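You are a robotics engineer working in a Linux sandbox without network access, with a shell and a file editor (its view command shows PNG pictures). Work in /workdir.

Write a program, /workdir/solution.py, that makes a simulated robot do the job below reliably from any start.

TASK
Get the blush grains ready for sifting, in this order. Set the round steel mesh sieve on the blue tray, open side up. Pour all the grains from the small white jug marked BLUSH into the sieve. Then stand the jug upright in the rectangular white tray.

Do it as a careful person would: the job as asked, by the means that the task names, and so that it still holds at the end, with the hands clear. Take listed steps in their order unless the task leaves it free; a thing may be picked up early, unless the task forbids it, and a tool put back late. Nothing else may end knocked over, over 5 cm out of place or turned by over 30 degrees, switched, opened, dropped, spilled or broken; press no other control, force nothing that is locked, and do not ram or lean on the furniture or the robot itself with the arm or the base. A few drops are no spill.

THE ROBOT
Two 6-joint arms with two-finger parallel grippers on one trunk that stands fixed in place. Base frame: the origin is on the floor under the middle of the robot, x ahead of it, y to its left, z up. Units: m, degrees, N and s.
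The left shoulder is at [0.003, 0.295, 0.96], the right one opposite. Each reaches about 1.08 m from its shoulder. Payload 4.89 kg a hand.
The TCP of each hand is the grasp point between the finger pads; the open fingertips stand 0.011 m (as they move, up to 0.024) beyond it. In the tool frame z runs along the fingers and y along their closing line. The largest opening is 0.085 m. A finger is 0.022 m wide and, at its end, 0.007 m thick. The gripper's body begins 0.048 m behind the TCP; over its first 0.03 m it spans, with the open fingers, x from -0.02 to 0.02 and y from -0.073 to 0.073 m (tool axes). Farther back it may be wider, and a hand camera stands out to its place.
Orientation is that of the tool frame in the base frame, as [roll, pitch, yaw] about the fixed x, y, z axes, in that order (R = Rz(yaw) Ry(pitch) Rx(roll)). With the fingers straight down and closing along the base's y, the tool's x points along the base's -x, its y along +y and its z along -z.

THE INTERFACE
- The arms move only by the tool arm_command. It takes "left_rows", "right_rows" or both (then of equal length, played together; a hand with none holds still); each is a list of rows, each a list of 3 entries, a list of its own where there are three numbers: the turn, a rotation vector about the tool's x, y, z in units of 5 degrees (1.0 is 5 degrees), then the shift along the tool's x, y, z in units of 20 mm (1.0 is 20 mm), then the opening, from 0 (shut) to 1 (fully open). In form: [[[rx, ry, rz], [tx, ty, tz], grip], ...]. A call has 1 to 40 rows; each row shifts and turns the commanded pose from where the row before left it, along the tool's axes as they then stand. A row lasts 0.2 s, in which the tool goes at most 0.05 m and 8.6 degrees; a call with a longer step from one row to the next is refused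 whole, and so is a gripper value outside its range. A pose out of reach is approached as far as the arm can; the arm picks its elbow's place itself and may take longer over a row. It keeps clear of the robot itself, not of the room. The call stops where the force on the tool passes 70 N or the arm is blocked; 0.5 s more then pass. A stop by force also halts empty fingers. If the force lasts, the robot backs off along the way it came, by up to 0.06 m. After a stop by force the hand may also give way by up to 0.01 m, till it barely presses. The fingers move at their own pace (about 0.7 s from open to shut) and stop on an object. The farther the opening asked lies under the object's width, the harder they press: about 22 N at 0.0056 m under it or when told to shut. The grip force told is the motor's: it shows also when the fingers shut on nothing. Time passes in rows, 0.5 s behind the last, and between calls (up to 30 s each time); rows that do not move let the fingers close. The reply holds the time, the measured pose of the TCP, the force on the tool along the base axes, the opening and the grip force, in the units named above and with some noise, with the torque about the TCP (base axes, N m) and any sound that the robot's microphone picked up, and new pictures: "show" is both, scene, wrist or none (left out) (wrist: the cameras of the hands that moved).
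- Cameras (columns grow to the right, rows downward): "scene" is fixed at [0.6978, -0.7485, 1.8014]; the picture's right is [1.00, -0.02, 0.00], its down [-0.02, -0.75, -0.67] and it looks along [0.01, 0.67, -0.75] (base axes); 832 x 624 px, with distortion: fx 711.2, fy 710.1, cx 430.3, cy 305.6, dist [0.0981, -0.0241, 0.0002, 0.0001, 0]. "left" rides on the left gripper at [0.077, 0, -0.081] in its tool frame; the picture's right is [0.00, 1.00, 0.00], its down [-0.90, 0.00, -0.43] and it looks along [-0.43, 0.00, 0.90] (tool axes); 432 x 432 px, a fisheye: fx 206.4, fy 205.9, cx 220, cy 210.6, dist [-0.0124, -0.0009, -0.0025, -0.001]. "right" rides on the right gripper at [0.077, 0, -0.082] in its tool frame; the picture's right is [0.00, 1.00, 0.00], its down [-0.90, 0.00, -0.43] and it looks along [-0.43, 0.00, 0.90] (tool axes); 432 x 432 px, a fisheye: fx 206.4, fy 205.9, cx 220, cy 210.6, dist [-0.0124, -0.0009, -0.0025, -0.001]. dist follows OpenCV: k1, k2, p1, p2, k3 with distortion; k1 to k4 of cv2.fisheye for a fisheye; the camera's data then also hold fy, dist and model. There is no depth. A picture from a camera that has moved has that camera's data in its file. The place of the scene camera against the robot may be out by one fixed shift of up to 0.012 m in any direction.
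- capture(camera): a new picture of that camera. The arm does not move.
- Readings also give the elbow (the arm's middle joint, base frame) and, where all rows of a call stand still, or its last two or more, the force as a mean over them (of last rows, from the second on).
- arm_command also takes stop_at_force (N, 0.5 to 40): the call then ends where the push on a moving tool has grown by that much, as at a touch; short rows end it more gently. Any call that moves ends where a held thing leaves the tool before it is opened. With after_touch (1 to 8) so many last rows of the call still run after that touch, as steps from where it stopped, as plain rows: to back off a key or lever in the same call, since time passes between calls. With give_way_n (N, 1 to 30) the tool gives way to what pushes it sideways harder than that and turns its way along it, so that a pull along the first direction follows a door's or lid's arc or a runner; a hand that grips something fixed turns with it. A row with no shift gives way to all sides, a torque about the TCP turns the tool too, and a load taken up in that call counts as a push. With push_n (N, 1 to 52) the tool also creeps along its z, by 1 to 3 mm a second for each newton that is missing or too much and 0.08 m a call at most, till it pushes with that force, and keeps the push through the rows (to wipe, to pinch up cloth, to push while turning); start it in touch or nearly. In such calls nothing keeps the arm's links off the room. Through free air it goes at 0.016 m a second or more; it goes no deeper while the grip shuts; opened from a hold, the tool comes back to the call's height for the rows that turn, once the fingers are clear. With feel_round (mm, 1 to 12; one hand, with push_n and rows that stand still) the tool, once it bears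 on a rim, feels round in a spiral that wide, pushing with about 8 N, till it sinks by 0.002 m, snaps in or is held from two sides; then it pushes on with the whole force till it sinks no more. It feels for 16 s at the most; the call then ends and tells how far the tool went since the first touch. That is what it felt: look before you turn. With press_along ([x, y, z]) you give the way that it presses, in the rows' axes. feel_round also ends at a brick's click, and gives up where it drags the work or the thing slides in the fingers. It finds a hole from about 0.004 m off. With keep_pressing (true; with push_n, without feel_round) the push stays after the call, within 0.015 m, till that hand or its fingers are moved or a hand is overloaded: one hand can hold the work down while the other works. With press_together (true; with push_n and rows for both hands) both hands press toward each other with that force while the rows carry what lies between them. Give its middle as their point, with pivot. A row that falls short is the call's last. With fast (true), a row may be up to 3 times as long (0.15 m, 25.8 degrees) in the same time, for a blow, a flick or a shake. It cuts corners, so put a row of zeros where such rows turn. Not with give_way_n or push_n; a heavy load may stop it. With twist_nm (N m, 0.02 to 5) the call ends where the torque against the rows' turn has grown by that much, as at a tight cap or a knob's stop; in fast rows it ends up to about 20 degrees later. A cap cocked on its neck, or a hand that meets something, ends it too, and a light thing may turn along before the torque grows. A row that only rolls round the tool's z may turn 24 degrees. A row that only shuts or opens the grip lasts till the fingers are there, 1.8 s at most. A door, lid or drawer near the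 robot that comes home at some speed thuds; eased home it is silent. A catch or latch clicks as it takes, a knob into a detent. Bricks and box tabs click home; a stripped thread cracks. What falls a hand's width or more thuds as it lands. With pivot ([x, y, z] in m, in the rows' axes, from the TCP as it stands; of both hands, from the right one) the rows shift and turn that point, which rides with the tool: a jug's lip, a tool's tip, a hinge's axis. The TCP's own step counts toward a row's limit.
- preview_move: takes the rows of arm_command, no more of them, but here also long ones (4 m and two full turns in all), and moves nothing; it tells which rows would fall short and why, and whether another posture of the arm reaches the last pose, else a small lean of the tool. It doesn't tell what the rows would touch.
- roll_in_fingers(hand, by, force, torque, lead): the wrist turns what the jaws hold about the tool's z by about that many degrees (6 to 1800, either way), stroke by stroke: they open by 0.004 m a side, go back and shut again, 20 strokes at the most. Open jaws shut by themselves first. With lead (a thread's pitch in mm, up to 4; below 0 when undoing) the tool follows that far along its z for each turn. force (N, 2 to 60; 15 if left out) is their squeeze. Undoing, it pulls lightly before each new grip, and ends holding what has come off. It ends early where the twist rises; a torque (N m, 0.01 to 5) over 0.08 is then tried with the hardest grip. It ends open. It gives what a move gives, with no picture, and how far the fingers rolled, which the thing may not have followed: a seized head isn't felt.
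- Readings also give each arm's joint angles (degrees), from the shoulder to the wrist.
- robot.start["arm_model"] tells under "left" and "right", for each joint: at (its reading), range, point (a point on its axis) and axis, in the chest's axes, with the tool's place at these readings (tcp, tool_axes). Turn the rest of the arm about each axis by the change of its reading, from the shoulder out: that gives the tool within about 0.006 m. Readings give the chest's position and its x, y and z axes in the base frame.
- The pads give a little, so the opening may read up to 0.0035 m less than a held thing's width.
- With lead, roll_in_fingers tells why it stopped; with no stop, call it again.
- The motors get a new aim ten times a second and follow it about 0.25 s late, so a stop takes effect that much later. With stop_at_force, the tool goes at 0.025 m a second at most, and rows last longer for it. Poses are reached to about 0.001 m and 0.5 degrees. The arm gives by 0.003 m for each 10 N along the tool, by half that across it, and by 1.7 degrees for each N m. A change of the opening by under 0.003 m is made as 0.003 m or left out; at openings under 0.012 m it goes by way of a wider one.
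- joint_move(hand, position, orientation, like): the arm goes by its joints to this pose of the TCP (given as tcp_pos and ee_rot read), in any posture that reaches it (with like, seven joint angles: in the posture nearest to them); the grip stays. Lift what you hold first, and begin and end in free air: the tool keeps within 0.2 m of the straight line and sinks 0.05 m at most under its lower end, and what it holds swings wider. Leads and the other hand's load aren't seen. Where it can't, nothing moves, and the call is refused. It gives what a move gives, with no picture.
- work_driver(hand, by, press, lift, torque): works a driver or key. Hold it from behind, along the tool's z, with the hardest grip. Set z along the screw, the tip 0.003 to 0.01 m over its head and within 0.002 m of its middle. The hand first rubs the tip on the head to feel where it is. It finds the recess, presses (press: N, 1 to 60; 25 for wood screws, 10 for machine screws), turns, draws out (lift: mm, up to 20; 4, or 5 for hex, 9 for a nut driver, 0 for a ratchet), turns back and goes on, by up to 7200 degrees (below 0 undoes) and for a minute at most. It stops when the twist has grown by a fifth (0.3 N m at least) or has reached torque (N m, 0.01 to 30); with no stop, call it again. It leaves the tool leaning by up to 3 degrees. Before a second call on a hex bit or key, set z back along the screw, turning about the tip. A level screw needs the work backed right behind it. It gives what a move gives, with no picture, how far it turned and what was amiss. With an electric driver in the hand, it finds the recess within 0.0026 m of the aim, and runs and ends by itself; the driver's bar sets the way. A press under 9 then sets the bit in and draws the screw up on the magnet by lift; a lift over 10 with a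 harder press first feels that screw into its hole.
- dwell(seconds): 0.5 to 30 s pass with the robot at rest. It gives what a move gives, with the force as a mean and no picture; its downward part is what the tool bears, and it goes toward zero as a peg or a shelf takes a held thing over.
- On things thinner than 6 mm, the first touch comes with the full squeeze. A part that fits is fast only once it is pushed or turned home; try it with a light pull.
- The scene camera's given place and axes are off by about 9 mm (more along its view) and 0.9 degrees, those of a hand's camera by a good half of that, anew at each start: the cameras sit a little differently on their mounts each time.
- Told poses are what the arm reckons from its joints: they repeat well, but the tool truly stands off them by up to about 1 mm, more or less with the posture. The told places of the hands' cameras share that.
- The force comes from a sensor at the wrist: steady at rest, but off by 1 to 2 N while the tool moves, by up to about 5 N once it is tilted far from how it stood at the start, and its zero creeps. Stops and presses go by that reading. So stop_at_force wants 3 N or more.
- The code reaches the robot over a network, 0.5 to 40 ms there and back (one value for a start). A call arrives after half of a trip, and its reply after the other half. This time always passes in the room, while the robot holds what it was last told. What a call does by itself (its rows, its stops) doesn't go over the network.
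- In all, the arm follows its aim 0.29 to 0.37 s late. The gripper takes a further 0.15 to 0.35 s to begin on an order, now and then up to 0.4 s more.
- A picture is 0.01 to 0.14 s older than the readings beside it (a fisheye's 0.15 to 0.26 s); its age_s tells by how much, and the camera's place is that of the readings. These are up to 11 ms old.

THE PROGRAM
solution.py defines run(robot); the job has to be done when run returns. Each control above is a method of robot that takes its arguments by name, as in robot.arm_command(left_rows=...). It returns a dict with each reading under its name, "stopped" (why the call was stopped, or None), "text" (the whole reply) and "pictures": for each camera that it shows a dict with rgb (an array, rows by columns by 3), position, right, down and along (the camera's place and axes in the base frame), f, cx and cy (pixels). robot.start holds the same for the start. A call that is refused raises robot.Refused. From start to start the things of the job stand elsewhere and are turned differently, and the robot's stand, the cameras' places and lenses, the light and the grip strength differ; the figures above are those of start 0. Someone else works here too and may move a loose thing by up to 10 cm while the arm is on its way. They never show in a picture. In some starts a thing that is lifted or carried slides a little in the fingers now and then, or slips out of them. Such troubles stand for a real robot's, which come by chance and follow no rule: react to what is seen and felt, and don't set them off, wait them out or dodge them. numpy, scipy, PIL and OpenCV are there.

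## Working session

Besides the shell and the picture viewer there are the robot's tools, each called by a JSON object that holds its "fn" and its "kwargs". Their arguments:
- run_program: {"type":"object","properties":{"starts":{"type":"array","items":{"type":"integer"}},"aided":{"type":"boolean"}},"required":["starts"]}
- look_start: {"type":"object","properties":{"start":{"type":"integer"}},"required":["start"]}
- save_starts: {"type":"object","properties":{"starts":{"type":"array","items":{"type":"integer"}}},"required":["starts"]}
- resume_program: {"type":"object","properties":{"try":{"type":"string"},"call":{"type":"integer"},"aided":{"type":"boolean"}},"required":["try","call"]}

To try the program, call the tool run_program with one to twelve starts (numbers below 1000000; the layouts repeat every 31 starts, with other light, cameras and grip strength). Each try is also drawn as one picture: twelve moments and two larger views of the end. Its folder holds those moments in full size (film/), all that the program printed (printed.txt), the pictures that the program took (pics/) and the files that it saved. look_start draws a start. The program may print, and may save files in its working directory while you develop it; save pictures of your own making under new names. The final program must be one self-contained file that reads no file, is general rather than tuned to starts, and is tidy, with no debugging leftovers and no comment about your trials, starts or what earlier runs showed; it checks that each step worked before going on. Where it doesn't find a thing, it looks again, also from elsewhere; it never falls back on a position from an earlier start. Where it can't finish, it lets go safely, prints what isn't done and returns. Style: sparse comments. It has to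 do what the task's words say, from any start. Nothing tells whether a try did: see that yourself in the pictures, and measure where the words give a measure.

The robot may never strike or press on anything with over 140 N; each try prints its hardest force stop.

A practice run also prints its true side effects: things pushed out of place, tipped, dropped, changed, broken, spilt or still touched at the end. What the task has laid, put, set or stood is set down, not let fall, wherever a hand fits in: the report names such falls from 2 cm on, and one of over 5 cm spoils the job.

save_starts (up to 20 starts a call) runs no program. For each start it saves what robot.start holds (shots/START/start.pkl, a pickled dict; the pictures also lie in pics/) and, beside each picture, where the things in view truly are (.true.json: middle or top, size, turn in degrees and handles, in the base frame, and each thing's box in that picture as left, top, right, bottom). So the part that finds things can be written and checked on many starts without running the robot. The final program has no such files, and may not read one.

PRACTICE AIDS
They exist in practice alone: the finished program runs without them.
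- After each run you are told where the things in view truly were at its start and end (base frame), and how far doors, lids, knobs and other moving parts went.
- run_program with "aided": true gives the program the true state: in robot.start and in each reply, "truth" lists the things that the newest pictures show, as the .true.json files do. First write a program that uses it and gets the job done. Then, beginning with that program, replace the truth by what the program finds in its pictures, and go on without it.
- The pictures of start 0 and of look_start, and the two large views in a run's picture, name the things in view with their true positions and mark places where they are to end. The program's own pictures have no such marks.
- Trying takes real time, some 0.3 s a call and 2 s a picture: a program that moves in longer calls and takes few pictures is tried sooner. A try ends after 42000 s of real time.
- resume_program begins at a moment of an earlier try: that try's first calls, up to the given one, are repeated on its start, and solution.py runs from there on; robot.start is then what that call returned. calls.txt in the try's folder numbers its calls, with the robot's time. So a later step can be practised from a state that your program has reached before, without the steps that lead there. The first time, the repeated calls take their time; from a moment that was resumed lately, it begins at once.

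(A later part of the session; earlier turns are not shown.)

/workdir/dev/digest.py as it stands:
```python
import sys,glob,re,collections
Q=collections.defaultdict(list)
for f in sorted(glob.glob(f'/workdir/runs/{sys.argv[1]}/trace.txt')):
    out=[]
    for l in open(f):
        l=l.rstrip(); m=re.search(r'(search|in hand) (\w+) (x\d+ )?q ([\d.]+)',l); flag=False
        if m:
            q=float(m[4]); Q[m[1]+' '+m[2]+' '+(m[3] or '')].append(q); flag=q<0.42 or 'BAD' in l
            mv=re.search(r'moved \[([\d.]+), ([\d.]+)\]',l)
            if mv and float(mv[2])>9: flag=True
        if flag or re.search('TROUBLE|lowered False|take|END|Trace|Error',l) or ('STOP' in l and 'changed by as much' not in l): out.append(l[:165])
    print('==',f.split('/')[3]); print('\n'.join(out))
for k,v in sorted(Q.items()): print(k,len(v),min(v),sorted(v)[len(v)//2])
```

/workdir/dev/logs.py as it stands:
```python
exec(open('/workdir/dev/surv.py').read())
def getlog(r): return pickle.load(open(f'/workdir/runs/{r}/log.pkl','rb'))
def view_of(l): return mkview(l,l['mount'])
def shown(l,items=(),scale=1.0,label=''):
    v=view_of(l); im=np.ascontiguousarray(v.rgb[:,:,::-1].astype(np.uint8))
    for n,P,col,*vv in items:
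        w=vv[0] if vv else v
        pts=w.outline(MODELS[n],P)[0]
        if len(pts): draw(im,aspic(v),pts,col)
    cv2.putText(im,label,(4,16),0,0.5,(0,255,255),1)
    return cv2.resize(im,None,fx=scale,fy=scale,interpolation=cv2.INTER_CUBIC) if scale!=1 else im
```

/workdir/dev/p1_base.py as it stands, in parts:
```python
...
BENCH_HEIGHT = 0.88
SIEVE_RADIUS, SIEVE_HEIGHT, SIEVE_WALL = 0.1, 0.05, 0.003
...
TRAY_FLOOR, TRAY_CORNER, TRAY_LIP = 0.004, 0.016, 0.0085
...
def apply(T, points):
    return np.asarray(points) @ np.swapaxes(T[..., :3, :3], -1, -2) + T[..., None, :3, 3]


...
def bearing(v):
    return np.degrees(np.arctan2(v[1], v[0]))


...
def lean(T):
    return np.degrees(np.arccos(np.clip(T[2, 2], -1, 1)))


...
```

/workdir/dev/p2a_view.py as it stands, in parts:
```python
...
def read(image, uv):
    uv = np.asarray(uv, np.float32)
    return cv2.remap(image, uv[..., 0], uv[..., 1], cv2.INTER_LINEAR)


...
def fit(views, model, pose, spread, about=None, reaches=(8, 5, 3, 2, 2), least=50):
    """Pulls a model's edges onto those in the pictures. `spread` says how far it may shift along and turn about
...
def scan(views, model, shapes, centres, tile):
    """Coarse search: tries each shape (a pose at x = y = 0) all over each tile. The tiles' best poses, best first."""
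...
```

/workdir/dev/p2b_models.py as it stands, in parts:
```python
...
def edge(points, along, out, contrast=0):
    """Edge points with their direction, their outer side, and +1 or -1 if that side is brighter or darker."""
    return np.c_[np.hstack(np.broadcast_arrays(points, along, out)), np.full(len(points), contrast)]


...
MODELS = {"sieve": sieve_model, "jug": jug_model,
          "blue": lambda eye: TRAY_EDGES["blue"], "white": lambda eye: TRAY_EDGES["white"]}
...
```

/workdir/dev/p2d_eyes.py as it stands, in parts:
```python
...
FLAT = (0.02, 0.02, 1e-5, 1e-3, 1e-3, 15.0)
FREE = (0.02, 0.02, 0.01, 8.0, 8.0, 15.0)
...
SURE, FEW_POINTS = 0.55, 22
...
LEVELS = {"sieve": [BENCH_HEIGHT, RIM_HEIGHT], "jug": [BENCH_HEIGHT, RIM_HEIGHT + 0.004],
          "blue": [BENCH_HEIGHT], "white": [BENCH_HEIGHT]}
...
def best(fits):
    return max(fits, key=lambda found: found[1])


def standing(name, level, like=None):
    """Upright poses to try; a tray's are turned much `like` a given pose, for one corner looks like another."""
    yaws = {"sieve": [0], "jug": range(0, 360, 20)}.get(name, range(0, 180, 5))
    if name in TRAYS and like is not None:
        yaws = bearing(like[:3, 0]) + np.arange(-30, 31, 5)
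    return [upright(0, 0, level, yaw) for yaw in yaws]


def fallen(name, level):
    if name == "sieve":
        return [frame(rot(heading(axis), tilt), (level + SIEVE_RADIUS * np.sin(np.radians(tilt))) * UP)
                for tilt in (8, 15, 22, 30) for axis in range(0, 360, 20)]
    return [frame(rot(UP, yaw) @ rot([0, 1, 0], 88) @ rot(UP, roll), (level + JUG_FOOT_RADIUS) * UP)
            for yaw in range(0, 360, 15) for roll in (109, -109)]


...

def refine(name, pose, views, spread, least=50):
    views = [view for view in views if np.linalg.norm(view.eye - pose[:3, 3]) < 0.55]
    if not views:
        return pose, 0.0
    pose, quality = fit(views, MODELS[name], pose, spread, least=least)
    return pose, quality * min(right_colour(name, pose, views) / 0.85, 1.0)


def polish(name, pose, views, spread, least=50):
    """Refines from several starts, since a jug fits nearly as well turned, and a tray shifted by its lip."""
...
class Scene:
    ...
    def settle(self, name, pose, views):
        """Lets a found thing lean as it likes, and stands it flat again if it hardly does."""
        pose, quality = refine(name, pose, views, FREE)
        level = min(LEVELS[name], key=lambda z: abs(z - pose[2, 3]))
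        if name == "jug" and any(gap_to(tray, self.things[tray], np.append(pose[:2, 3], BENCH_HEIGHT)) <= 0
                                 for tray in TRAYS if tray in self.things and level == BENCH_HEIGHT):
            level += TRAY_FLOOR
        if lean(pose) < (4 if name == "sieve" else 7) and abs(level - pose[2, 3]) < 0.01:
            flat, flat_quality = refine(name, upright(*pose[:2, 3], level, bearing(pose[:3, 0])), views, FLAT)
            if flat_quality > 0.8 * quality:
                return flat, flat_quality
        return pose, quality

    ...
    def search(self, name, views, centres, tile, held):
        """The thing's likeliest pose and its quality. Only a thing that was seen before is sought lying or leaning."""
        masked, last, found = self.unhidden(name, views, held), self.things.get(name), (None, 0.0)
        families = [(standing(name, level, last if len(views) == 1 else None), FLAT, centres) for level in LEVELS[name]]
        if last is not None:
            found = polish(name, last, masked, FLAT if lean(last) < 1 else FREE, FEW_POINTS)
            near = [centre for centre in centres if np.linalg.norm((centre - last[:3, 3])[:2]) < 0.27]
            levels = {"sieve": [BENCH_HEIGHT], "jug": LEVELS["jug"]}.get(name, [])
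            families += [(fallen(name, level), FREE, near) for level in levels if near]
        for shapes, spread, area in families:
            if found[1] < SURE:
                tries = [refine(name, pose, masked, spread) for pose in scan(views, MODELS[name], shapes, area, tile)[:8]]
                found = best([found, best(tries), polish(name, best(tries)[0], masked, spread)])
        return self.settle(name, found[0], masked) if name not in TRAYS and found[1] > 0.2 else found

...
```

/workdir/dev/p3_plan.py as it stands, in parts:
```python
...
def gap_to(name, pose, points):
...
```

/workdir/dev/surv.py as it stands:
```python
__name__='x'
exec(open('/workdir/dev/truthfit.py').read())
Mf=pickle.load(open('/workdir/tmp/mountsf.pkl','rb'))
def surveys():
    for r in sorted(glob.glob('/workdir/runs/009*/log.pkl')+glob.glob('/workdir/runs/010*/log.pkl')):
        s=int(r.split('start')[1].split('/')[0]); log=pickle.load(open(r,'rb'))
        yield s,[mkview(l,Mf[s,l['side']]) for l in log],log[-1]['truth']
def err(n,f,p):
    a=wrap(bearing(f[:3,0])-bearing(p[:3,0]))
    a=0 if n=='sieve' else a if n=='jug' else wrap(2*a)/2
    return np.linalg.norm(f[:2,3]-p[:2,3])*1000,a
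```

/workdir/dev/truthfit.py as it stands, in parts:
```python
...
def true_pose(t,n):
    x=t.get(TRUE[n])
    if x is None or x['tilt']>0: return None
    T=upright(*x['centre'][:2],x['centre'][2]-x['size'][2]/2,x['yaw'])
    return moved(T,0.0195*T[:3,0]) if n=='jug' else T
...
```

{"fn": "run_program", "kwargs": {"starts": [62,65,66,70,71,73,74,75,76,78,80,81], "aided": true}}

```text
start 62: the program ran to its end; ended at 168 s after 61 calls; force stops 0; side effects: none; picture: runs/013_start62/film.png
truly, at the start (base frame, m): test sieve middle [0.753, -0.254, 0.905], turned 154.0 degrees; catch tray middle [0.795, 0.034, 0.905], turned 128.0 degrees; blush jug middle [0.613, 0.241, 0.92], turned -20.0 degrees; tray middle [1.069, 0.236, 0.9], turned 67.0 degrees
truly, at the end (base frame, m): test sieve middle [0.797, 0.036, 0.955], turned 148.0 degrees; catch tray middle [0.795, 0.034, 0.905], turned 128.0 degrees; blush jug middle [1.067, 0.238, 0.924], turned 10.0 degrees; tray middle [1.069, 0.236, 0.9], turned 67.0 degrees; bench brush middle [0.749, -0.45, 0.919], turned -175.0 degrees; weighing dish middle [0.62, 0.71, 0.89], turned 180.0 degrees
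truly, parts that move: stirrer plate stir dial turns from 0 (shut) to 180 (open) degrees: 0 at the start, 0 to 0 on the way, 0 at the end; stirrer plate heat dial turns from 270 (shut) to 0 (open) degrees: 270 at the start, 270 to 270 on the way, 270 at the end
Done.

start 65: the program ran to its end; ended at 160 s after 59 calls; force stops 0; side effects: none; picture: runs/013_start65/film.png
truly, at the start (base frame, m): test sieve middle [0.743, -0.399, 0.905], turned -88.0 degrees; catch tray middle [0.605, -0.127, 0.905], turned -156.0 degrees; blush jug middle [0.83, 0.263, 0.92], turned 21.0 degrees; tray middle [1.024, -0.059, 0.9], turned 106.0 degrees
truly, at the end (base frame, m): test sieve middle [0.602, -0.127, 0.955], turned -88.0 degrees; catch tray middle [0.605, -0.127, 0.905], turned -156.0 degrees; blush jug middle [1.024, -0.061, 0.924], turned 41.0 degrees; tray middle [1.024, -0.059, 0.9], turned 106.0 degrees; bench brush middle [0.749, -0.55, 0.919], turned -175.0 degrees
truly, parts that move: stirrer plate stir dial turns from 0 (shut) to 180 (open) degrees: 0 at the start, 0 to 0 on the way, 0 at the end; stirrer plate heat dial turns from 270 (shut) to 0 (open) degrees: 270 at the start, 270 to 270 on the way, 270 at the end; lab balance side door slides from 0 (shut) to 108 (open) mm: 0 at the start, 0 to 0 on the way, 0 at the end; lab balance tare button slides from 0 (shut) to 2 (open) mm: -0 at the start, -0 to -0 on the way, -0 at the end
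Done.

start 66: the program ran to its end; ended at 159 s after 60 calls; force stops 0; side effects: none; picture: runs/013_start66/film.png
truly, at the start (base frame, m): test sieve middle [0.889, -0.156, 0.905], turned -92.0 degrees; catch tray middle [0.6, 0.093, 0.905], turned -110.0 degrees; blush jug middle [0.614, 0.375, 0.92], turned 145.0 degrees; tray middle [0.954, 0.1, 0.9], turned -178.0 degrees
truly, at the end (base frame, m): test sieve middle [0.599, 0.093, 0.955], turned -85.0 degrees; catch tray middle [0.6, 0.093, 0.905], turned -110.0 degrees; blush jug middle [0.949, 0.099, 0.924], turned -22.0 degrees; tray middle [0.954, 0.1, 0.9], turned -178.0 degrees; beaker middle [0.64, 0.515, 0.925], turned -172.0 degrees; bench brush middle [0.749, -0.5, 0.919], turned -175.0 degrees
truly, parts that move: stirrer plate stir dial turns from 0 (shut) to 180 (open) degrees: 0 at the start, 0 to 0 on the way, 0 at the end; stirrer plate heat dial turns from 270 (shut) to 0 (open) degrees: 270 at the start, 270 to 270 on the way, 270 at the end; lab balance side door slides from 0 (shut) to 108 (open) mm: 0 at the start, 0 to 0 on the way, 0 at the end
Done.

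start 70: the program ran to its end; ended at 147 s after 58 calls; force stops 0; side effects: none; picture: runs/013_start70/film.png
truly, at the start (base frame, m): test sieve middle [0.697, -0.248, 0.905], turned 116.0 degrees; catch tray middle [0.636, 0.014, 0.905], turned 179.0 degrees; blush jug middle [0.617, 0.397, 0.92], turned -161.0 degrees; tray middle [0.995, 0.304, 0.9], turned -145.0 degrees; beaker middle [0.616, 0.52, 0.925], turned -171.0 degrees
truly, at the end (base frame, m): test sieve middle [0.635, 0.014, 0.955], turned 121.0 degrees; catch tray middle [0.636, 0.014, 0.905], turned 179.0 degrees; blush jug middle [0.992, 0.303, 0.924], turned -12.0 degrees; tray middle [0.995, 0.304, 0.9], turned -145.0 degrees; beaker middle [0.616, 0.52, 0.925], turned -171.0 degrees
truly, parts that move: stirrer plate stir dial turns from 0 (shut) to 180 (open) degrees: 0 at the start, 0 to 0 on the way, 0 at the end; stirrer plate heat dial turns from 270 (shut) to 0 (open) degrees: 270 at the start, 270 to 270 on the way, 270 at the end
Done.

start 71: the program ran to its end; ended at 161 s after 61 calls; force stops 0; side effects: none; picture: runs/013_start71/film.png
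truly, at the start (base frame, m): test sieve middle [0.727, -0.265, 0.905], turned 70.0 degrees; catch tray middle [0.698, 0.023, 0.905], turned 120.0 degrees; blush jug middle [0.619, 0.413, 0.92], turned -21.0 degrees; tray middle [1.055, 0.126, 0.9], turned 105.0 degrees
truly, at the end (base frame, m): test sieve middle [0.696, 0.022, 0.955], turned 68.0 degrees; catch tray middle [0.698, 0.023, 0.905], turned 120.0 degrees; blush jug middle [1.054, 0.126, 0.924], turned -23.0 degrees; tray middle [1.055, 0.126, 0.9], turned 105.0 degrees; bench brush middle [0.75, -0.45, 0.919], turned -175.0 degrees; weighing dish middle [0.62, 0.71, 0.89], turned -180.0 degrees
truly, parts that move: stirrer plate stir dial turns from 0 (shut) to 180 (open) degrees: 0 at the start, 0 to 0 on the way, 0 at the end; stirrer plate heat dial turns from 270 (shut) to 0 (open) degrees: 270 at the start, 270 to 270 on the way, 270 at the end
Done.

start 73: the program ran to its end; ended at 164 s after 62 calls; force stops 0; side effects: none; picture: runs/013_start73/film.png
truly, at the start (base frame, m): test sieve middle [0.689, -0.314, 0.905], turned -138.0 degrees; catch tray middle [0.649, 0.035, 0.905], turned 96.0 degrees; blush jug middle [0.714, 0.308, 0.92], turned -28.0 degrees; tray middle [1.08, 0.154, 0.9], turned -25.0 degrees
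truly, at the end (base frame, m): test sieve middle [0.65, 0.037, 0.955], turned -131.0 degrees; catch tray middle [0.649, 0.035, 0.905], turned 96.0 degrees; blush jug middle [1.08, 0.153, 0.924], turned -19.0 degrees; tray middle [1.08, 0.154, 0.9], turned -25.0 degrees; beaker middle [0.596, 0.47, 0.925], turned -172.0 degrees
truly, parts that move: stirrer plate stir dial turns from 0 (shut) to 180 (open) degrees: 0 at the start, 0 to 0 on the way, 0 at the end; stirrer plate heat dial turns from 270 (shut) to 0 (open) degrees: 270 at the start, 270 to 270 on the way, 270 at the end
Done.

start 74: the program ran to its end; ended at 268 s after 106 calls; force stops 0; side effects: none; picture: runs/013_start74/film.png
truly, at the start (base frame, m): test sieve middle [0.672, -0.391, 0.905], turned -10.0 degrees; catch tray middle [0.75, -0.082, 0.905], turned -152.0 degrees; blush jug middle [0.714, 0.301, 0.92], turned 90.0 degrees; tray middle [1.006, 0.065, 0.9], turned 97.0 degrees; beaker middle [0.564, 0.42, 0.925], turned -172.0 degrees
truly, at the end (base frame, m): test sieve middle [0.75, -0.082, 0.955], turned -13.0 degrees; catch tray middle [0.75, -0.082, 0.905], turned -152.0 degrees; blush jug middle [1.006, 0.066, 0.924], turned -26.0 degrees; tray middle [1.006, 0.065, 0.9], turned 97.0 degrees; beaker middle [0.564, 0.42, 0.925], turned -172.0 degrees; weighing dish middle [0.62, 0.61, 0.89], turned 180.0 degrees; bench brush middle [0.749, -0.55, 0.919], turned -175.0 degrees
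truly, parts that move: stirrer plate stir dial turns from 0 (shut) to 180 (open) degrees: 0 at the start, 0 to 0 on the way, 0 at the end; stirrer plate heat dial turns from 270 (shut) to 0 (open) degrees: 270 at the start, 270 to 270 on the way, 270 at the end; lab balance side door slides from 0 (shut) to 108 (open) mm: 0 at the start, 0 to 0 on the way, 0 at the end; lab balance tare button slides from 0 (shut) to 2 (open) mm: -0 at the start, -0 to -0 on the way, -0 at the end
Trouble: the right arm stopped in row 7 (right hand): the held thing left the tool; the commanded pose is now the measured one
Trouble: the right arm stopped in row 7 (right hand): the held thing left the tool; the commanded pose is now the measured one
Done.

start 75: the program ran to its end; ended at 218 s after 85 calls; force stops 0; side effects: none; picture: runs/013_start75/film.png
truly, at the start (base frame, m): test sieve middle [0.69, -0.206, 0.905], turned 165.0 degrees; catch tray middle [0.597, 0.095, 0.905], turned 95.0 degrees; blush jug middle [0.627, 0.318, 0.92], turned -84.0 degrees; tray middle [0.891, 0.165, 0.9], turned 117.0 degrees
truly, at the end (base frame, m): test sieve middle [0.598, 0.096, 0.955], turned 178.0 degrees; catch tray middle [0.597, 0.095, 0.905], turned 95.0 degrees; blush jug middle [0.889, 0.164, 0.924], turned -20.0 degrees; tray middle [0.891, 0.165, 0.9], turned 117.0 degrees; beaker middle [0.559, 0.52, 0.925], turned -171.0 degrees; bench brush middle [0.75, -0.45, 0.919], turned -175.0 degrees
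truly, parts that move: stirrer plate stir dial turns from 0 (shut) to 180 (open) degrees: 0 at the start, 0 to 0 on the way, 0 at the end; stirrer plate heat dial turns from 270 (shut) to 0 (open) degrees: 270 at the start, 270 to 270 on the way, 270 at the end
Trouble: the right arm stopped in row 7 (right hand): the held thing left the tool; the commanded pose is now the measured one
Done.

start 76: the program ran to its end; ended at 153 s after 59 calls; force stops 0; side effects: none; picture: runs/013_start76/film.png
truly, at the start (base frame, m): test sieve middle [0.779, -0.306, 0.905], turned 87.0 degrees; catch tray middle [0.655, -0.049, 0.905], turned -73.0 degrees; blush jug middle [0.667, 0.185, 0.92], turned -94.0 degrees; tray middle [0.969, 0.225, 0.9], turned -94.0 degrees
truly, at the end (base frame, m): test sieve middle [0.653, -0.05, 0.955], turned 85.0 degrees; catch tray middle [0.655, -0.049, 0.905], turned -73.0 degrees; blush jug middle [0.966, 0.226, 0.924], turned -31.0 degrees; tray middle [0.969, 0.225, 0.9], turned -94.0 degrees; beaker middle [0.69, 0.409, 0.925], turned -172.0 degrees
truly, parts that move: stirrer plate stir dial turns from 0 (shut) to 180 (open) degrees: 0 at the start, 0 to 0 on the way, 0 at the end; stirrer plate heat dial turns from 270 (shut) to 0 (open) degrees: 270 at the start, 270 to 270 on the way, 270 at the end
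Done.

start 78: the program ran to its end; ended at 154 s after 58 calls; force stops 0; side effects: none; picture: runs/013_start78/film.png
truly, at the start (base frame, m): test sieve middle [0.575, -0.303, 0.905], turned -2.0 degrees; catch tray middle [0.652, -0.056, 0.905], turned 30.0 degrees; blush jug middle [0.544, 0.13, 0.92], turned 0.0 degrees; tray middle [1.081, 0.199, 0.9], turned 5.0 degrees; bench brush middle [0.75, -0.55, 0.919], turned -175.0 degrees
truly, at the end (base frame, m): test sieve middle [0.654, -0.055, 0.955], turned -3.0 degrees; catch tray middle [0.652, -0.056, 0.905], turned 30.0 degrees; blush jug middle [1.082, 0.201, 0.924], turned -15.0 degrees; tray middle [1.081, 0.199, 0.9], turned 5.0 degrees; weighing dish middle [0.62, 0.61, 0.89], turned -180.0 degrees; bench brush middle [0.75, -0.55, 0.919], turned -175.0 degrees
truly, parts that move: stirrer plate stir dial turns from 0 (shut) to 180 (open) degrees: 0 at the start, 0 to 0 on the way, 0 at the end; stirrer plate heat dial turns from 270 (shut) to 0 (open) degrees: 270 at the start, 270 to 270 on the way, 270 at the end; lab balance side door slides from 0 (shut) to 108 (open) mm: 0 at the start, 0 to 0 on the way, 0 at the end; lab balance tare button slides from 0 (shut) to 2 (open) mm: -0 at the start, -0 to -0 on the way, -0 at the end
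Done.

start 80: the program ran to its end; ended at 211 s after 80 calls; force stops 0; side effects: none; picture: runs/013_start80/film.png
truly, at the start (base frame, m): test sieve middle [0.643, -0.178, 0.905], turned -59.0 degrees; catch tray middle [0.648, 0.098, 0.905], turned 87.0 degrees; blush jug middle [0.646, 0.424, 0.92], turned 168.0 degrees; tray middle [0.998, 0.083, 0.9], turned -133.0 degrees; beaker middle [0.554, 0.52, 0.925], turned -172.0 degrees
truly, at the end (base frame, m): test sieve middle [0.649, 0.098, 0.955], turned -53.0 degrees; catch tray middle [0.648, 0.098, 0.905], turned 87.0 degrees; blush jug middle [0.997, 0.082, 0.924], turned 0.0 degrees; tray middle [0.998, 0.083, 0.9], turned -133.0 degrees; beaker middle [0.554, 0.52, 0.925], turned -172.0 degrees; bench brush middle [0.749, -0.45, 0.919], turned -175.0 degrees
truly, parts that move: stirrer plate stir dial turns from 0 (shut) to 180 (open) degrees: 0 at the start, 0 to 0 on the way, 0 at the end; stirrer plate heat dial turns from 270 (shut) to 0 (open) degrees: 270 at the start, 270 to 270 on the way, 270 at the end
Trouble: the right arm stopped in row 8 (right hand): the held thing left the tool; the commanded pose is now the measured one
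Done.

start 81: the program ran to its end; ended at 163 s after 67 calls; force stops 0; side effects: none; picture: runs/013_start81/film.png
truly, at the start (base frame, m): test sieve middle [0.592, -0.123, 0.905], turned 83.0 degrees; catch tray middle [0.836, -0.052, 0.905], turned 5.0 degrees; blush jug middle [0.679, 0.278, 0.92], turned -121.0 degrees; tray middle [0.954, 0.295, 0.9], turned -81.0 degrees; beaker middle [0.559, 0.52, 0.925], turned -172.0 degrees
truly, at the end (base frame, m): test sieve middle [0.836, -0.054, 0.955], turned 74.0 degrees; catch tray middle [0.836, -0.052, 0.905], turned 5.0 degrees; blush jug middle [0.956, 0.298, 0.924], turned -17.0 degrees; tray middle [0.954, 0.295, 0.9], turned -81.0 degrees; beaker middle [0.559, 0.52, 0.925], turned -172.0 degrees; bench brush middle [0.749, -0.45, 0.919], turned -175.0 degrees; weighing dish middle [0.62, 0.71, 0.89], turned 180.0 degrees
truly, parts that move: stirrer plate stir dial turns from 0 (shut) to 180 (open) degrees: 0 at the start, 0 to 0 on the way, 0 at the end; stirrer plate heat dial turns from 270 (shut) to 0 (open) degrees: 270 at the start, 270 to 270 on the way, 270 at the end
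Done.
```

```bash
cd /workdir; python3 dev/digest.py '013*'; cut -c1-170 runs/013_start74/trace.txt | head -50
```

```text
== 013_start62
[51] take right sieve0.08 open 0.0853
[60]   #7 in hand sieve q 0.40 moved [0.009, 5.11] at [0.751, -0.263, 0.88] lean 3 | err [1.0, 0.0, 0.0] yaw 0 truelean 0
[82] take left jug0.125 open 0.0853
[168] END cpu 21
== 013_start65
[36] take right sieve0.08 open 0.0853
[80] take right jug0.125 open 0.036
[160] END cpu 16
== 013_start66
[37] take right sieve0.08 open 0.0851
[88] take left jug0.125 open 0.0851
[159] END cpu 19
== 013_start70
[49] take right sieve0.08 open 0.0852
[80] take left jug0.125 open 0.0852
[147] END cpu 17
== 013_start71
[36]   #5 search jug x6 q 0.41 at [0.638, 0.407, 0.88] lean 0 | err [0.0, 1.0, 0.0] yaw 1 truelean 0
[36] take right sieve0.08 open 0.0853
[89] take left jug0.125 open 0.0853
[141]   lowered False [-56.0, 16.0, 35.0] F [-1.4, -2.8, -1.1]
[162] END cpu 19
== 013_start73
[49] take right sieve0.08 open 0.0851
[89] take left jug0.125 open 0.0851
[164] END cpu 17
== 013_start74
[49] take right sieve0.08 open 0.0852
[61] STOP stopped in row 7 (right hand): the held thing left the tool; the commanded pose is now the
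[61] TROUBLE the right arm stopped in row 7 (right hand): the held thing left the tool; the commanded pose is now the measu
[100] take right sieve0.08 open 0.0847
[120] STOP stopped in row 7 (right hand): the held thing left the tool; the commanded pose is now the
[120] TROUBLE the right arm stopped in row 7 (right hand): the held thing left the tool; the commanded pose is now the measu
[162] take right sieve0.08 open 0.0852
[200] take left jug0.125 open 0.0852
[221]   #30 in hand jug q 0.76 moved [0.014, 9.065] at [0.788, -0.185, 1.045] lean 84 | err [-1.0, -0.0, -2.0] yaw -5 truelean 85
[268] END cpu 21
== 013_start75
[37] take right sieve0.08 open 0.0851
[69] STOP stopped in row 7 (right hand): the held thing left the tool; the commanded pose is now the
[69] TROUBLE the right arm stopped in row 7 (right hand): the held thing left the tool; the commanded pose is now the measu
[111] take right sieve0.08 open 0.0851
[149] take left jug0.125 open 0.0851
[218] END cpu 19
== 013_start76
[36] take right sieve0.08 open 0.0851
[87] take left jug0.125 open 0.0851
[153] END cpu 22
== 013_start78
[35] take right sieve0.08 open 0.0853
[78] take left jug0.125 open 0.0853
[154] END cpu 18
== 013_start80
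[37] take right sieve0.08 open 0.0852
[64] STOP stopped in row 8 (right hand): the held thing left the tool; the commanded pose is now the
[64] TROUBLE the right arm stopped in row 8 (right hand): the held thing left the tool; the commanded pose is now the measu
[112] take right sieve0.08 open 0.0848
[143] take left jug0.125 open 0.0852
[147]   #19 search jug x1 q 0.41 at [0.627, 0.429, 0.88] lean 0 | err [-0.0, 1.0, 0.0] yaw -0 truelean 0
[156]   #20 in hand jug q 0.21 moved [0.027, 17.218] at [0.608, 0.438, 0.896] lean 17 | err [-9.0, 0.0, 9.0] yaw 4 truelean 1 BAD
[211] END cpu 30
== 013_start81
[36]   #5 search jug x6 q 0.41 at [0.666, 0.26, 0.88] lean 0 | err [-3.0, -1.0, -0.0] yaw 0 truelean 0
[36] take right sieve0.08 open 0.0853
[54]   #6 search sieve x1 q 0.47 at [0.624, -0.149, 0.929] lean 32 | err [45.0, -25.0, 45.0] yaw 0 truelean 0 BAD
[61]   #8 search sieve x1 q 0.48 at [0.619, -0.149, 0.93] lean 32 | err [41.0, -24.0, 47.0] yaw 0 truelean 0 BAD
[95] take left jug0.125 open 0.0853
[163] END cpu 25
in hand jug  61 0.21 0.73
in hand sieve  40 0.4 0.59
search blue x1  24 0.7 0.8
search blue x6  16 0.58 0.72
search jug x1  24 0.41 0.61
search jug x6  16 0.41 0.57
search sieve x1  58 0.47 0.73
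search sieve x6  16 0.51 0.6
search white x1  13 0.69 0.79
search white x6  16 0.46 0.68
[0] SURVEY cpu 0
[36]   #5 search sieve x6 q 0.69 at [0.672, -0.392, 0.88] lean 0 | err [0.0, -1.0, -0.0] yaw 0 truelean 0
[36]   #5 search jug x6 q 0.57 at [0.714, 0.321, 0.88] lean 0 | err [-0.0, 1.0, 0.0] yaw 0 truelean 0
[36]   #5 search blue x6 q 0.73 at [0.75, -0.082, 0.88] lean 0 | err [-0.0, 0.0, -0.0] yaw 0 truelean 0
[36]   #5 search white x6 q 0.69 at [1.006, 0.066, 0.88] lean 0 | err [0.0, 1.0, -0.0] yaw 0 truelean 0
[49] take right sieve0.08 open 0.0852
[52]   #6 search sieve x1 q 0.67 at [0.671, -0.391, 0.88] lean 0 | err [-1.0, 0.0, 0.0] yaw 0 truelean 0
[59]   #7 in hand sieve q 0.56 moved [0.006, 2.032] at [0.671, -0.397, 0.879] lean 1 | err [3.0, -2.0, -1.0] yaw 0 truelean 0
[61] STOP stopped in row 7 (right hand): the held thing left the tool; the commanded pose is now the
[61] TROUBLE the right arm stopped in row 7 (right hand): the held thing left the tool; the commanded pose is now the measu
[61] let_go left  open 0.0852
[61] let_go right  open 0.0
[63] SURVEY cpu 15
[100]   #13 search sieve x6 q 0.67 at [0.667, -0.395, 0.88] lean 0 | err [0.0, 0.0, -0.0] yaw 0 truelean 0
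[100]   #13 search jug x6 q 0.58 at [0.714, 0.321, 0.88] lean 0 | err [-0.0, 0.0, 0.0] yaw 0 truelean 0
[100]   #13 search blue x6 q 0.72 at [0.75, -0.082, 0.88] lean 0 | err [-0.0, 0.0, -0.0] yaw 0 truelean 0
[100]   #13 search white x6 q 0.70 at [1.006, 0.066, 0.88] lean 0 | err [-0.0, 1.0, -0.0] yaw 0 truelean 0
[100] take right sieve0.08 open 0.0847
[112]   #14 search sieve x1 q 0.64 at [0.667, -0.394, 0.88] lean 0 | err [0.0, 1.0, 0.0] yaw 0 truelean 0
[118]   #15 in hand sieve q 0.59 moved [0.002, 2.164] at [0.666, -0.394, 0.881] lean 2 | err [3.0, 0.0, 1.0] yaw 0 truelean 0
[120] STOP stopped in row 7 (right hand): the held thing left the tool; the commanded pose is now the
[120] TROUBLE the right arm stopped in row 7 (right hand): the held thing left the tool; the commanded pose is now the measu
[120] let_go left  open 0.0852
[120] let_go right  open 0.0
[122] SURVEY cpu 17
[160]   #21 search sieve x6 q 0.68 at [0.663, -0.395, 0.88] lean 0 | err [1.0, -0.0, -0.0] yaw 0 truelean 0
[160]   #21 search jug x6 q 0.57 at [0.714, 0.321, 0.88] lean 0 | err [-0.0, 1.0, 0.0] yaw 0 truelean 0
[160]   #21 search blue x6 q 0.72 at [0.75, -0.082, 0.88] lean 0 | err [-0.0, 0.0, -0.0] yaw 0 truelean 0
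[160]   #21 search white x6 q 0.71 at [1.006, 0.066, 0.88] lean 0 | err [-0.0, 1.0, -0.0] yaw 0 truelean 0
[162] take right sieve0.08 open 0.0852
[172]   #22 search sieve x1 q 0.63 at [0.663, -0.394, 0.88] lean 0 | err [1.0, 1.0, 0.0] yaw 0 truelean 0
[178]   #23 in hand sieve q 0.59 moved [0.002, 1.8] at [0.662, -0.394, 0.88] lean 1 | err [2.0, 0.0, -0.0] yaw 0 truelean 0
[180]   #24 in hand sieve q 0.65 moved [0.002, 1.646] at [0.659, -0.395, 0.96] lean 2 | err [1.0, 1.0, 2.0] yaw 0 truelean 1
[180] set_down right  open 0.0029
[186]   #25 in hand sieve q 0.68 moved [0.0, 0.284] at [0.751, -0.082, 0.954] lean 0 | err [0.0, 0.0, 1.0] yaw 0 truelean 1
[186]   #25 search blue x1 q 0.84 at [0.751, -0.082, 0.88] lean 0 | err [1.0, 0.0, -0.0] yaw 0 truelean 0
[190] STOP stopped in row 9 (right hand): the force on the tool changed by as much as was asked; the 
[190]   lowered True [-1.0, -0.0, 4.0] F [0.0, -0.3, -2.9]
[190] release right  open 0.0029
[195]   #26 search sieve x1 q 0.72 at [0.752, -0.082, 0.93] lean 0 | err [2.0, 0.0, 0.0] yaw 0 truelean 0
[200] take left jug0.125 open 0.0852
[205]   #27 search jug x1 q 0.71 at [0.713, 0.322, 0.88] lean 0 | err [-1.0, 2.0, 0.0] yaw 1 truelean 0
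[211]   #28 in hand jug q 0.73 moved [0.001, 0.806] at [0.714, 0.321, 0.88] lean 1 | err [-1.0, 0.0, 0.0] yaw -0 truelean 0
[214]   #29 in hand jug q 0.71 moved [0.003, 1.798] at [0.711, 0.322, 1.005] lean 2 | err [-1.0, 2.0, -1.0] yaw 0 truelean 0
[214] pour left  open 0.0115
[221]   #30 in hand jug q 0.76 moved [0.014, 9.065] at [0.788, -0.185, 1.045] lean 84 | err [-1.0, -0.0, -2.0] yaw -5 truelean 85
[221]   #30 search sieve x1 q 0.78 at [0.75, -0.081, 0.93] lean 0 | err [-0.0, 1.0, 0.0] yaw 0 truelean 0
[236]   #31 in hand jug q 0.71 moved [0.009, 4.64] at [0.78, -0.166, 1.028] lean 70 | err [-1.0, 0.0, -2.0] yaw 0 truelean 71
[236]   grains 0.000
[236] set_down left  open 0.0115
```

View /workdir/runs/013_start74/film.png

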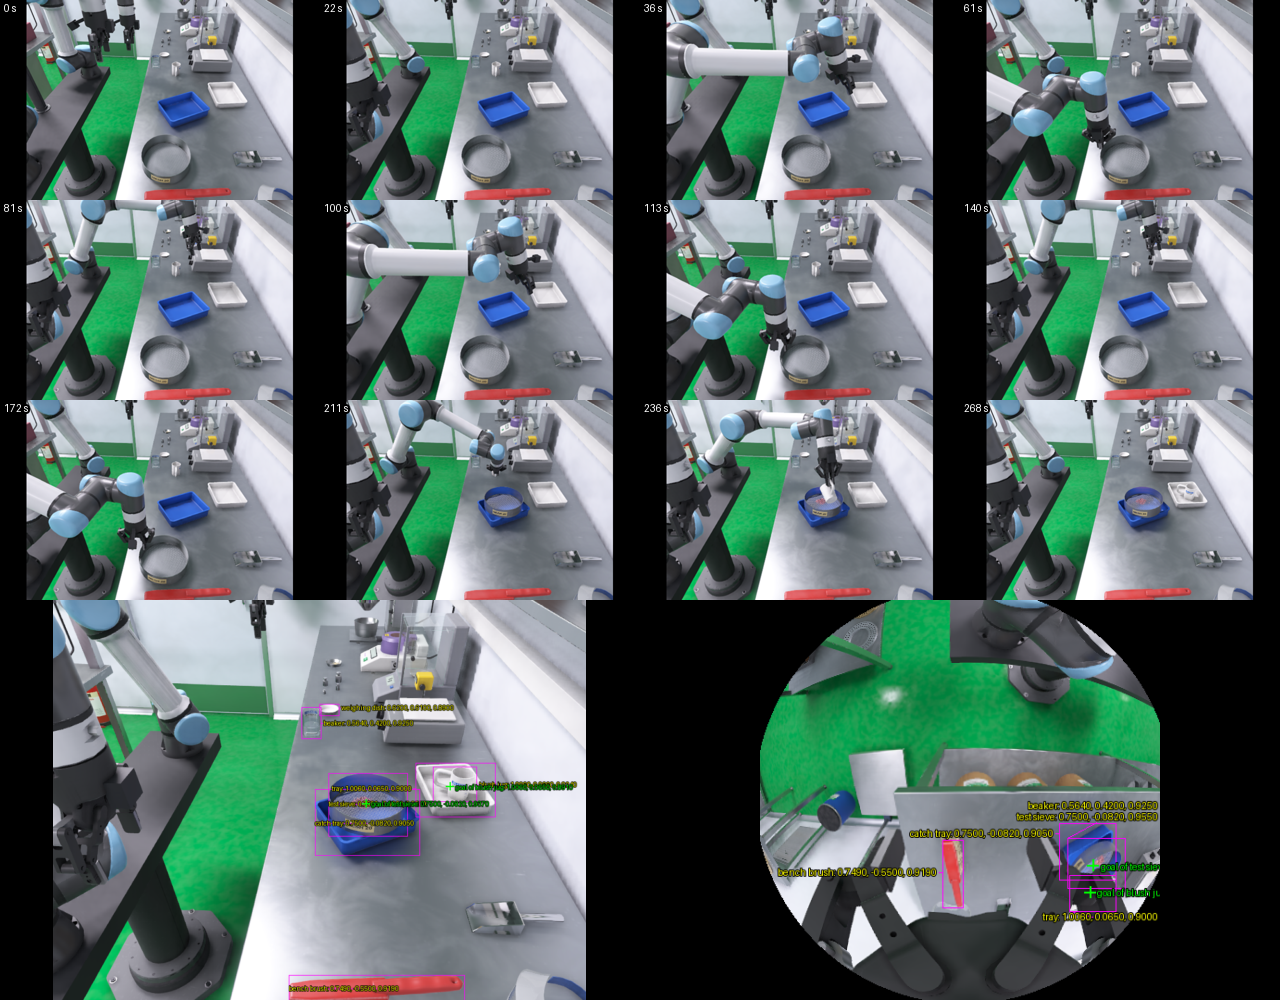

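```bash
cd /workdir; cut -c1-170 runs/013_start81/trace.txt | head -16; cut -c1-170 runs/013_start80/trace.txt | sed -n '28,45p'; cat > tmp/t2.py <<'E'
exec(open('/workdir/dev/logs.py').read())
log=getlog('013_start81'); ims=[]
for k in (6,7,8,9):
    l=log[k]; nxt=log[k+1]['things']['sieve']
    ims.append(shown(l,[('sieve',nxt,(0,0,255)),('sieve',true_pose(l['truth'],'sieve'),(0,255,0))],1.3,f'81 #{k}'))
log=getlog('013_start80')
for k in (19,20):
    l=log[k]
    ims.append(shown(l,[('jug',log[k+1]['things']['jug'],(0,0,255))],1.3,f'80 #{k}'))
cv2.imwrite('/workdir/tmp/a.png',np.vstack([np.hstack(ims[:3]),np.hstack(ims[3:])]))
E
python3 tmp/t2.py
```

```text
[0] SURVEY cpu 0
[36]   #5 search sieve x6 q 0.51 at [0.593, -0.123, 0.88] lean 0 | err [1.0, -0.0, -0.0] yaw 0 truelean 0
[36]   #5 search jug x6 q 0.41 at [0.666, 0.26, 0.88] lean 0 | err [-3.0, -1.0, -0.0] yaw 0 truelean 0
[36]   #5 search blue x6 q 0.61 at [0.836, -0.052, 0.88] lean 0 | err [0.0, -0.0, -0.0] yaw 0 truelean 0
[36]   #5 search white x6 q 0.46 at [0.958, 0.296, 0.88] lean 0 | err [4.0, 1.0, 0.0] yaw 0 truelean 0
[36] take right sieve0.08 open 0.0853
[54]   #6 search sieve x1 q 0.47 at [0.624, -0.149, 0.929] lean 32 | err [45.0, -25.0, 45.0] yaw 0 truelean 0 BAD
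[58]   #7 search sieve x1 q 0.77 at [0.592, -0.124, 0.88] lean 0 | err [0.0, -1.0, 0.0] yaw 0 truelean 0
[61]   #8 search sieve x1 q 0.48 at [0.619, -0.149, 0.93] lean 32 | err [41.0, -24.0, 47.0] yaw 0 truelean 0 BAD
[65]   #9 search sieve x1 q 0.78 at [0.593, -0.125, 0.88] lean 0 | err [1.0, -2.0, 0.0] yaw 0 truelean 0
[68]   #10 search sieve x1 q 0.52 at [0.591, -0.125, 0.88] lean 0 | err [-1.0, -2.0, 0.0] yaw 0 truelean 0
[75]   #11 in hand sieve q 0.52 moved [0.016, 7.282] at [0.596, -0.139, 0.879] lean 1 | err [1.0, 0.0, -1.0] yaw 0 truelean 0
[77]   #12 in hand sieve q 0.64 moved [0.002, 0.656] at [0.595, -0.139, 0.958] lean 2 | err [0.0, 0.0, 1.0] yaw 0 truelean 1
[77] set_down right  open 0.0036
[81]   #13 in hand sieve q 0.64 moved [0.001, 0.417] at [0.835, -0.053, 0.957] lean 0 | err [-1.0, -0.0, -0.0] yaw 0 truelean 1
[81]   #13 search blue x1 q 0.83 at [0.836, -0.054, 0.88] lean 0 | err [-0.0, -2.0, -0.0] yaw 0 truelean 0
[137]   #18 search sieve x1 q 0.73 at [0.649, 0.098, 0.93] lean 0 | err [-0.0, 0.0, 0.0] yaw 0 truelean 0
[143] take left jug0.125 open 0.0852
[147]   #19 search jug x1 q 0.41 at [0.627, 0.429, 0.88] lean 0 | err [-0.0, 1.0, 0.0] yaw -0 truelean 0
[156]   #20 in hand jug q 0.21 moved [0.027, 17.218] at [0.608, 0.438, 0.896] lean 17 | err [-9.0, 0.0, 9.0] yaw 4 truelean 1 BAD
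[159]   #21 in hand jug q 0.43 moved [0.003, 5.998] at [0.63, 0.431, 1.007] lean 4 | err [1.0, -2.0, 1.0] yaw 3 truelean 1
[159] pour left  open 0.0116
[166]   #22 in hand jug q 0.72 moved [0.006, 3.972] at [0.72, 0.03, 1.028] lean 58 | err [0.0, 0.0, -0.0] yaw 4 truelean 58
[166]   #22 search sieve x1 q 0.77 at [0.649, 0.099, 0.93] lean 0 | err [-0.0, 1.0, 0.0] yaw 0 truelean 0
[183]   #23 in hand jug q 0.73 moved [0.008, 5.72] at [0.714, 0.034, 1.029] lean 54 | err [1.0, 0.0, -1.0] yaw 2 truelean 56
[183]   grains 0.000
[183] set_down left  open 0.0116
[191]   #24 in hand jug q 0.64 moved [0.008, 5.617] at [1.012, 0.082, 0.915] lean 6 | err [0.0, 0.0, -0.0] yaw 0 truelean 6
[191]   #24 search white x1 q 0.79 at [0.997, 0.081, 0.88] lean 0 | err [-1.0, -2.0, 0.0] yaw -0 truelean 0
[195] STOP stopped in row 11 (left hand): the force on the tool changed by as much as was asked; the 
[195]   lowered True [-0.0, 0.0, -1.0] F [-1.7, 2.5, 4.1]
[195] release left  open 0.0116
[200]   #25 search jug x1 q 0.57 at [1.019, 0.081, 0.88] lean 0 | err [3.0, -1.0, -4.0] yaw 2 truelean 0
[206]   #26 search sieve x1 q 0.80 at [0.649, 0.099, 0.93] lean 0 | err [-0.0, 1.0, 0.0] yaw 0 truelean 0
```

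View /workdir/tmp/a.png

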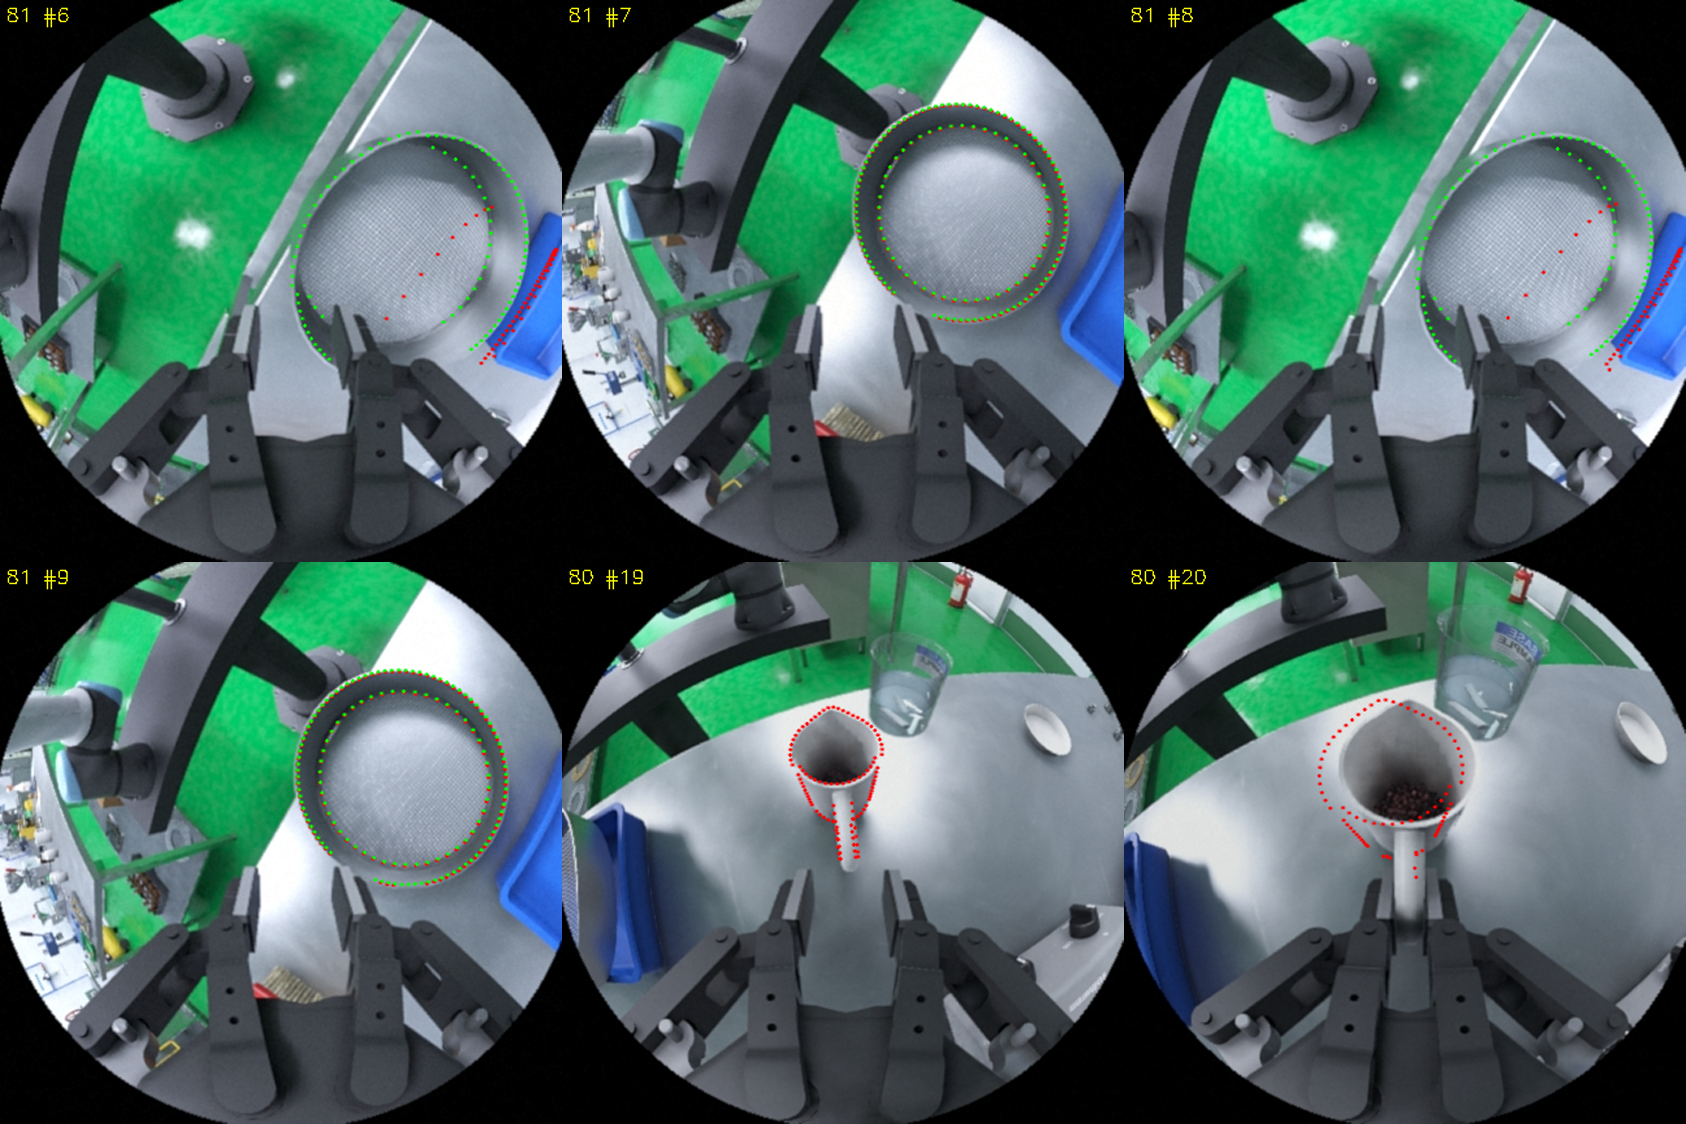

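```bash
cd /workdir; cat > tmp/t3.py <<'E'
exec(open('/workdir/dev/logs.py').read())
log=getlog('013_start80')
for k in (19,20,21):
    l=log[k]; t=l['truth']['blush jug']; v=view_of(l)
    print(k,t['yaw'],t['centre'],'tool y bearing',round(bearing(v.tool[:3,1]),1), None if l['hold'] is None else round(bearing(l['hold'][:3,1]),1))
E
python3 tmp/t3.py
python3 - <<'E'
p='/workdir/dev/p2d_eyes.py'; s=open(p).read()
s=s.replace('''    views = [view for view in views if np.linalg.norm(view.eye - pose[:3, 3]) < 0.55]
    if not views:
        return pose, 0.0
    pose, quality = fit(views, MODELS[name], pose, spread, least=least)
''','''    views = [view for view in views if shows_well(view, name, pose)]
    if not views:
        return pose, 0.0
    pose, quality = fit(views, MODELS[name], pose, spread, least=least)
''')
s=s.replace('''def refine(name''','''def shows_well(view, name, pose):
    """Near enough, and not edge-on to the sieve, whose rim would then fit any straight edge."""
    eye = apply(np.linalg.inv(pose), view.eye)[0]
    return np.linalg.norm(eye) < 0.55 and (name != "sieve" or eye[2] > SIEVE_HEIGHT + 0.05)


def refine(name''')
s=s.replace('''gap_to(tray, self.things[tray], np.append(pose[:2, 3], BENCH_HEIGHT)) <= 0
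                                 for tray in TRAYS if tray in self.things and level == BENCH_HEIGHT):''','''gap_to(tray, self.things[tray], np.append(pose[:2, 3], level + TRAY_FLOOR / 2)) < 0
                                 for tray in TRAYS if tray in self.things):''')
old=s[s.index("        families = [(standing"):s.index("        return self.settle(name, found[0]")]
new='''        families = [(standing(name, level, last if len(views) == 1 else None), FLAT, centres, 1.0) for level in LEVELS[name]]
        if last is not None:
            found = polish(name, last, masked, FLAT if lean(last) < 1 else FREE, FEW_POINTS)
            near = [centre for centre in centres if np.linalg.norm((centre - last[:3, 3])[:2]) < 0.27]
            levels = {"sieve": [BENCH_HEIGHT], "jug": LEVELS["jug"]}.get(name, [])
            families += [(fallen(name, level), FREE, near, 1.2) for level in levels if near]
        for shapes, spread, area, doubt in families:
            if found[1] < SURE:
                rough = best(refine(name, pose, masked, spread) for pose in scan(views, MODELS[name], shapes, area, tile)[:8])
                new = best([rough, polish(name, rough[0], masked, spread)])
                found = new if new[1] > doubt * found[1] else found
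'''
s=s.replace(old,new)
open(p,'w').write(s)
E
grep -n "found\[0\]" dev/p2d_eyes.py
```

```text
19 168.0 [0.646, 0.424, 0.92] tool y bearing 70.6 None
20 160.0 [0.646, 0.43, 0.92] tool y bearing 69.8 -98.0
21 160.0 [0.647, 0.43, 1.046] tool y bearing 69.8 -98.0
122:        return self.settle(name, found[0], masked) if name not in TRAYS and found[1] > 0.2 else found
```

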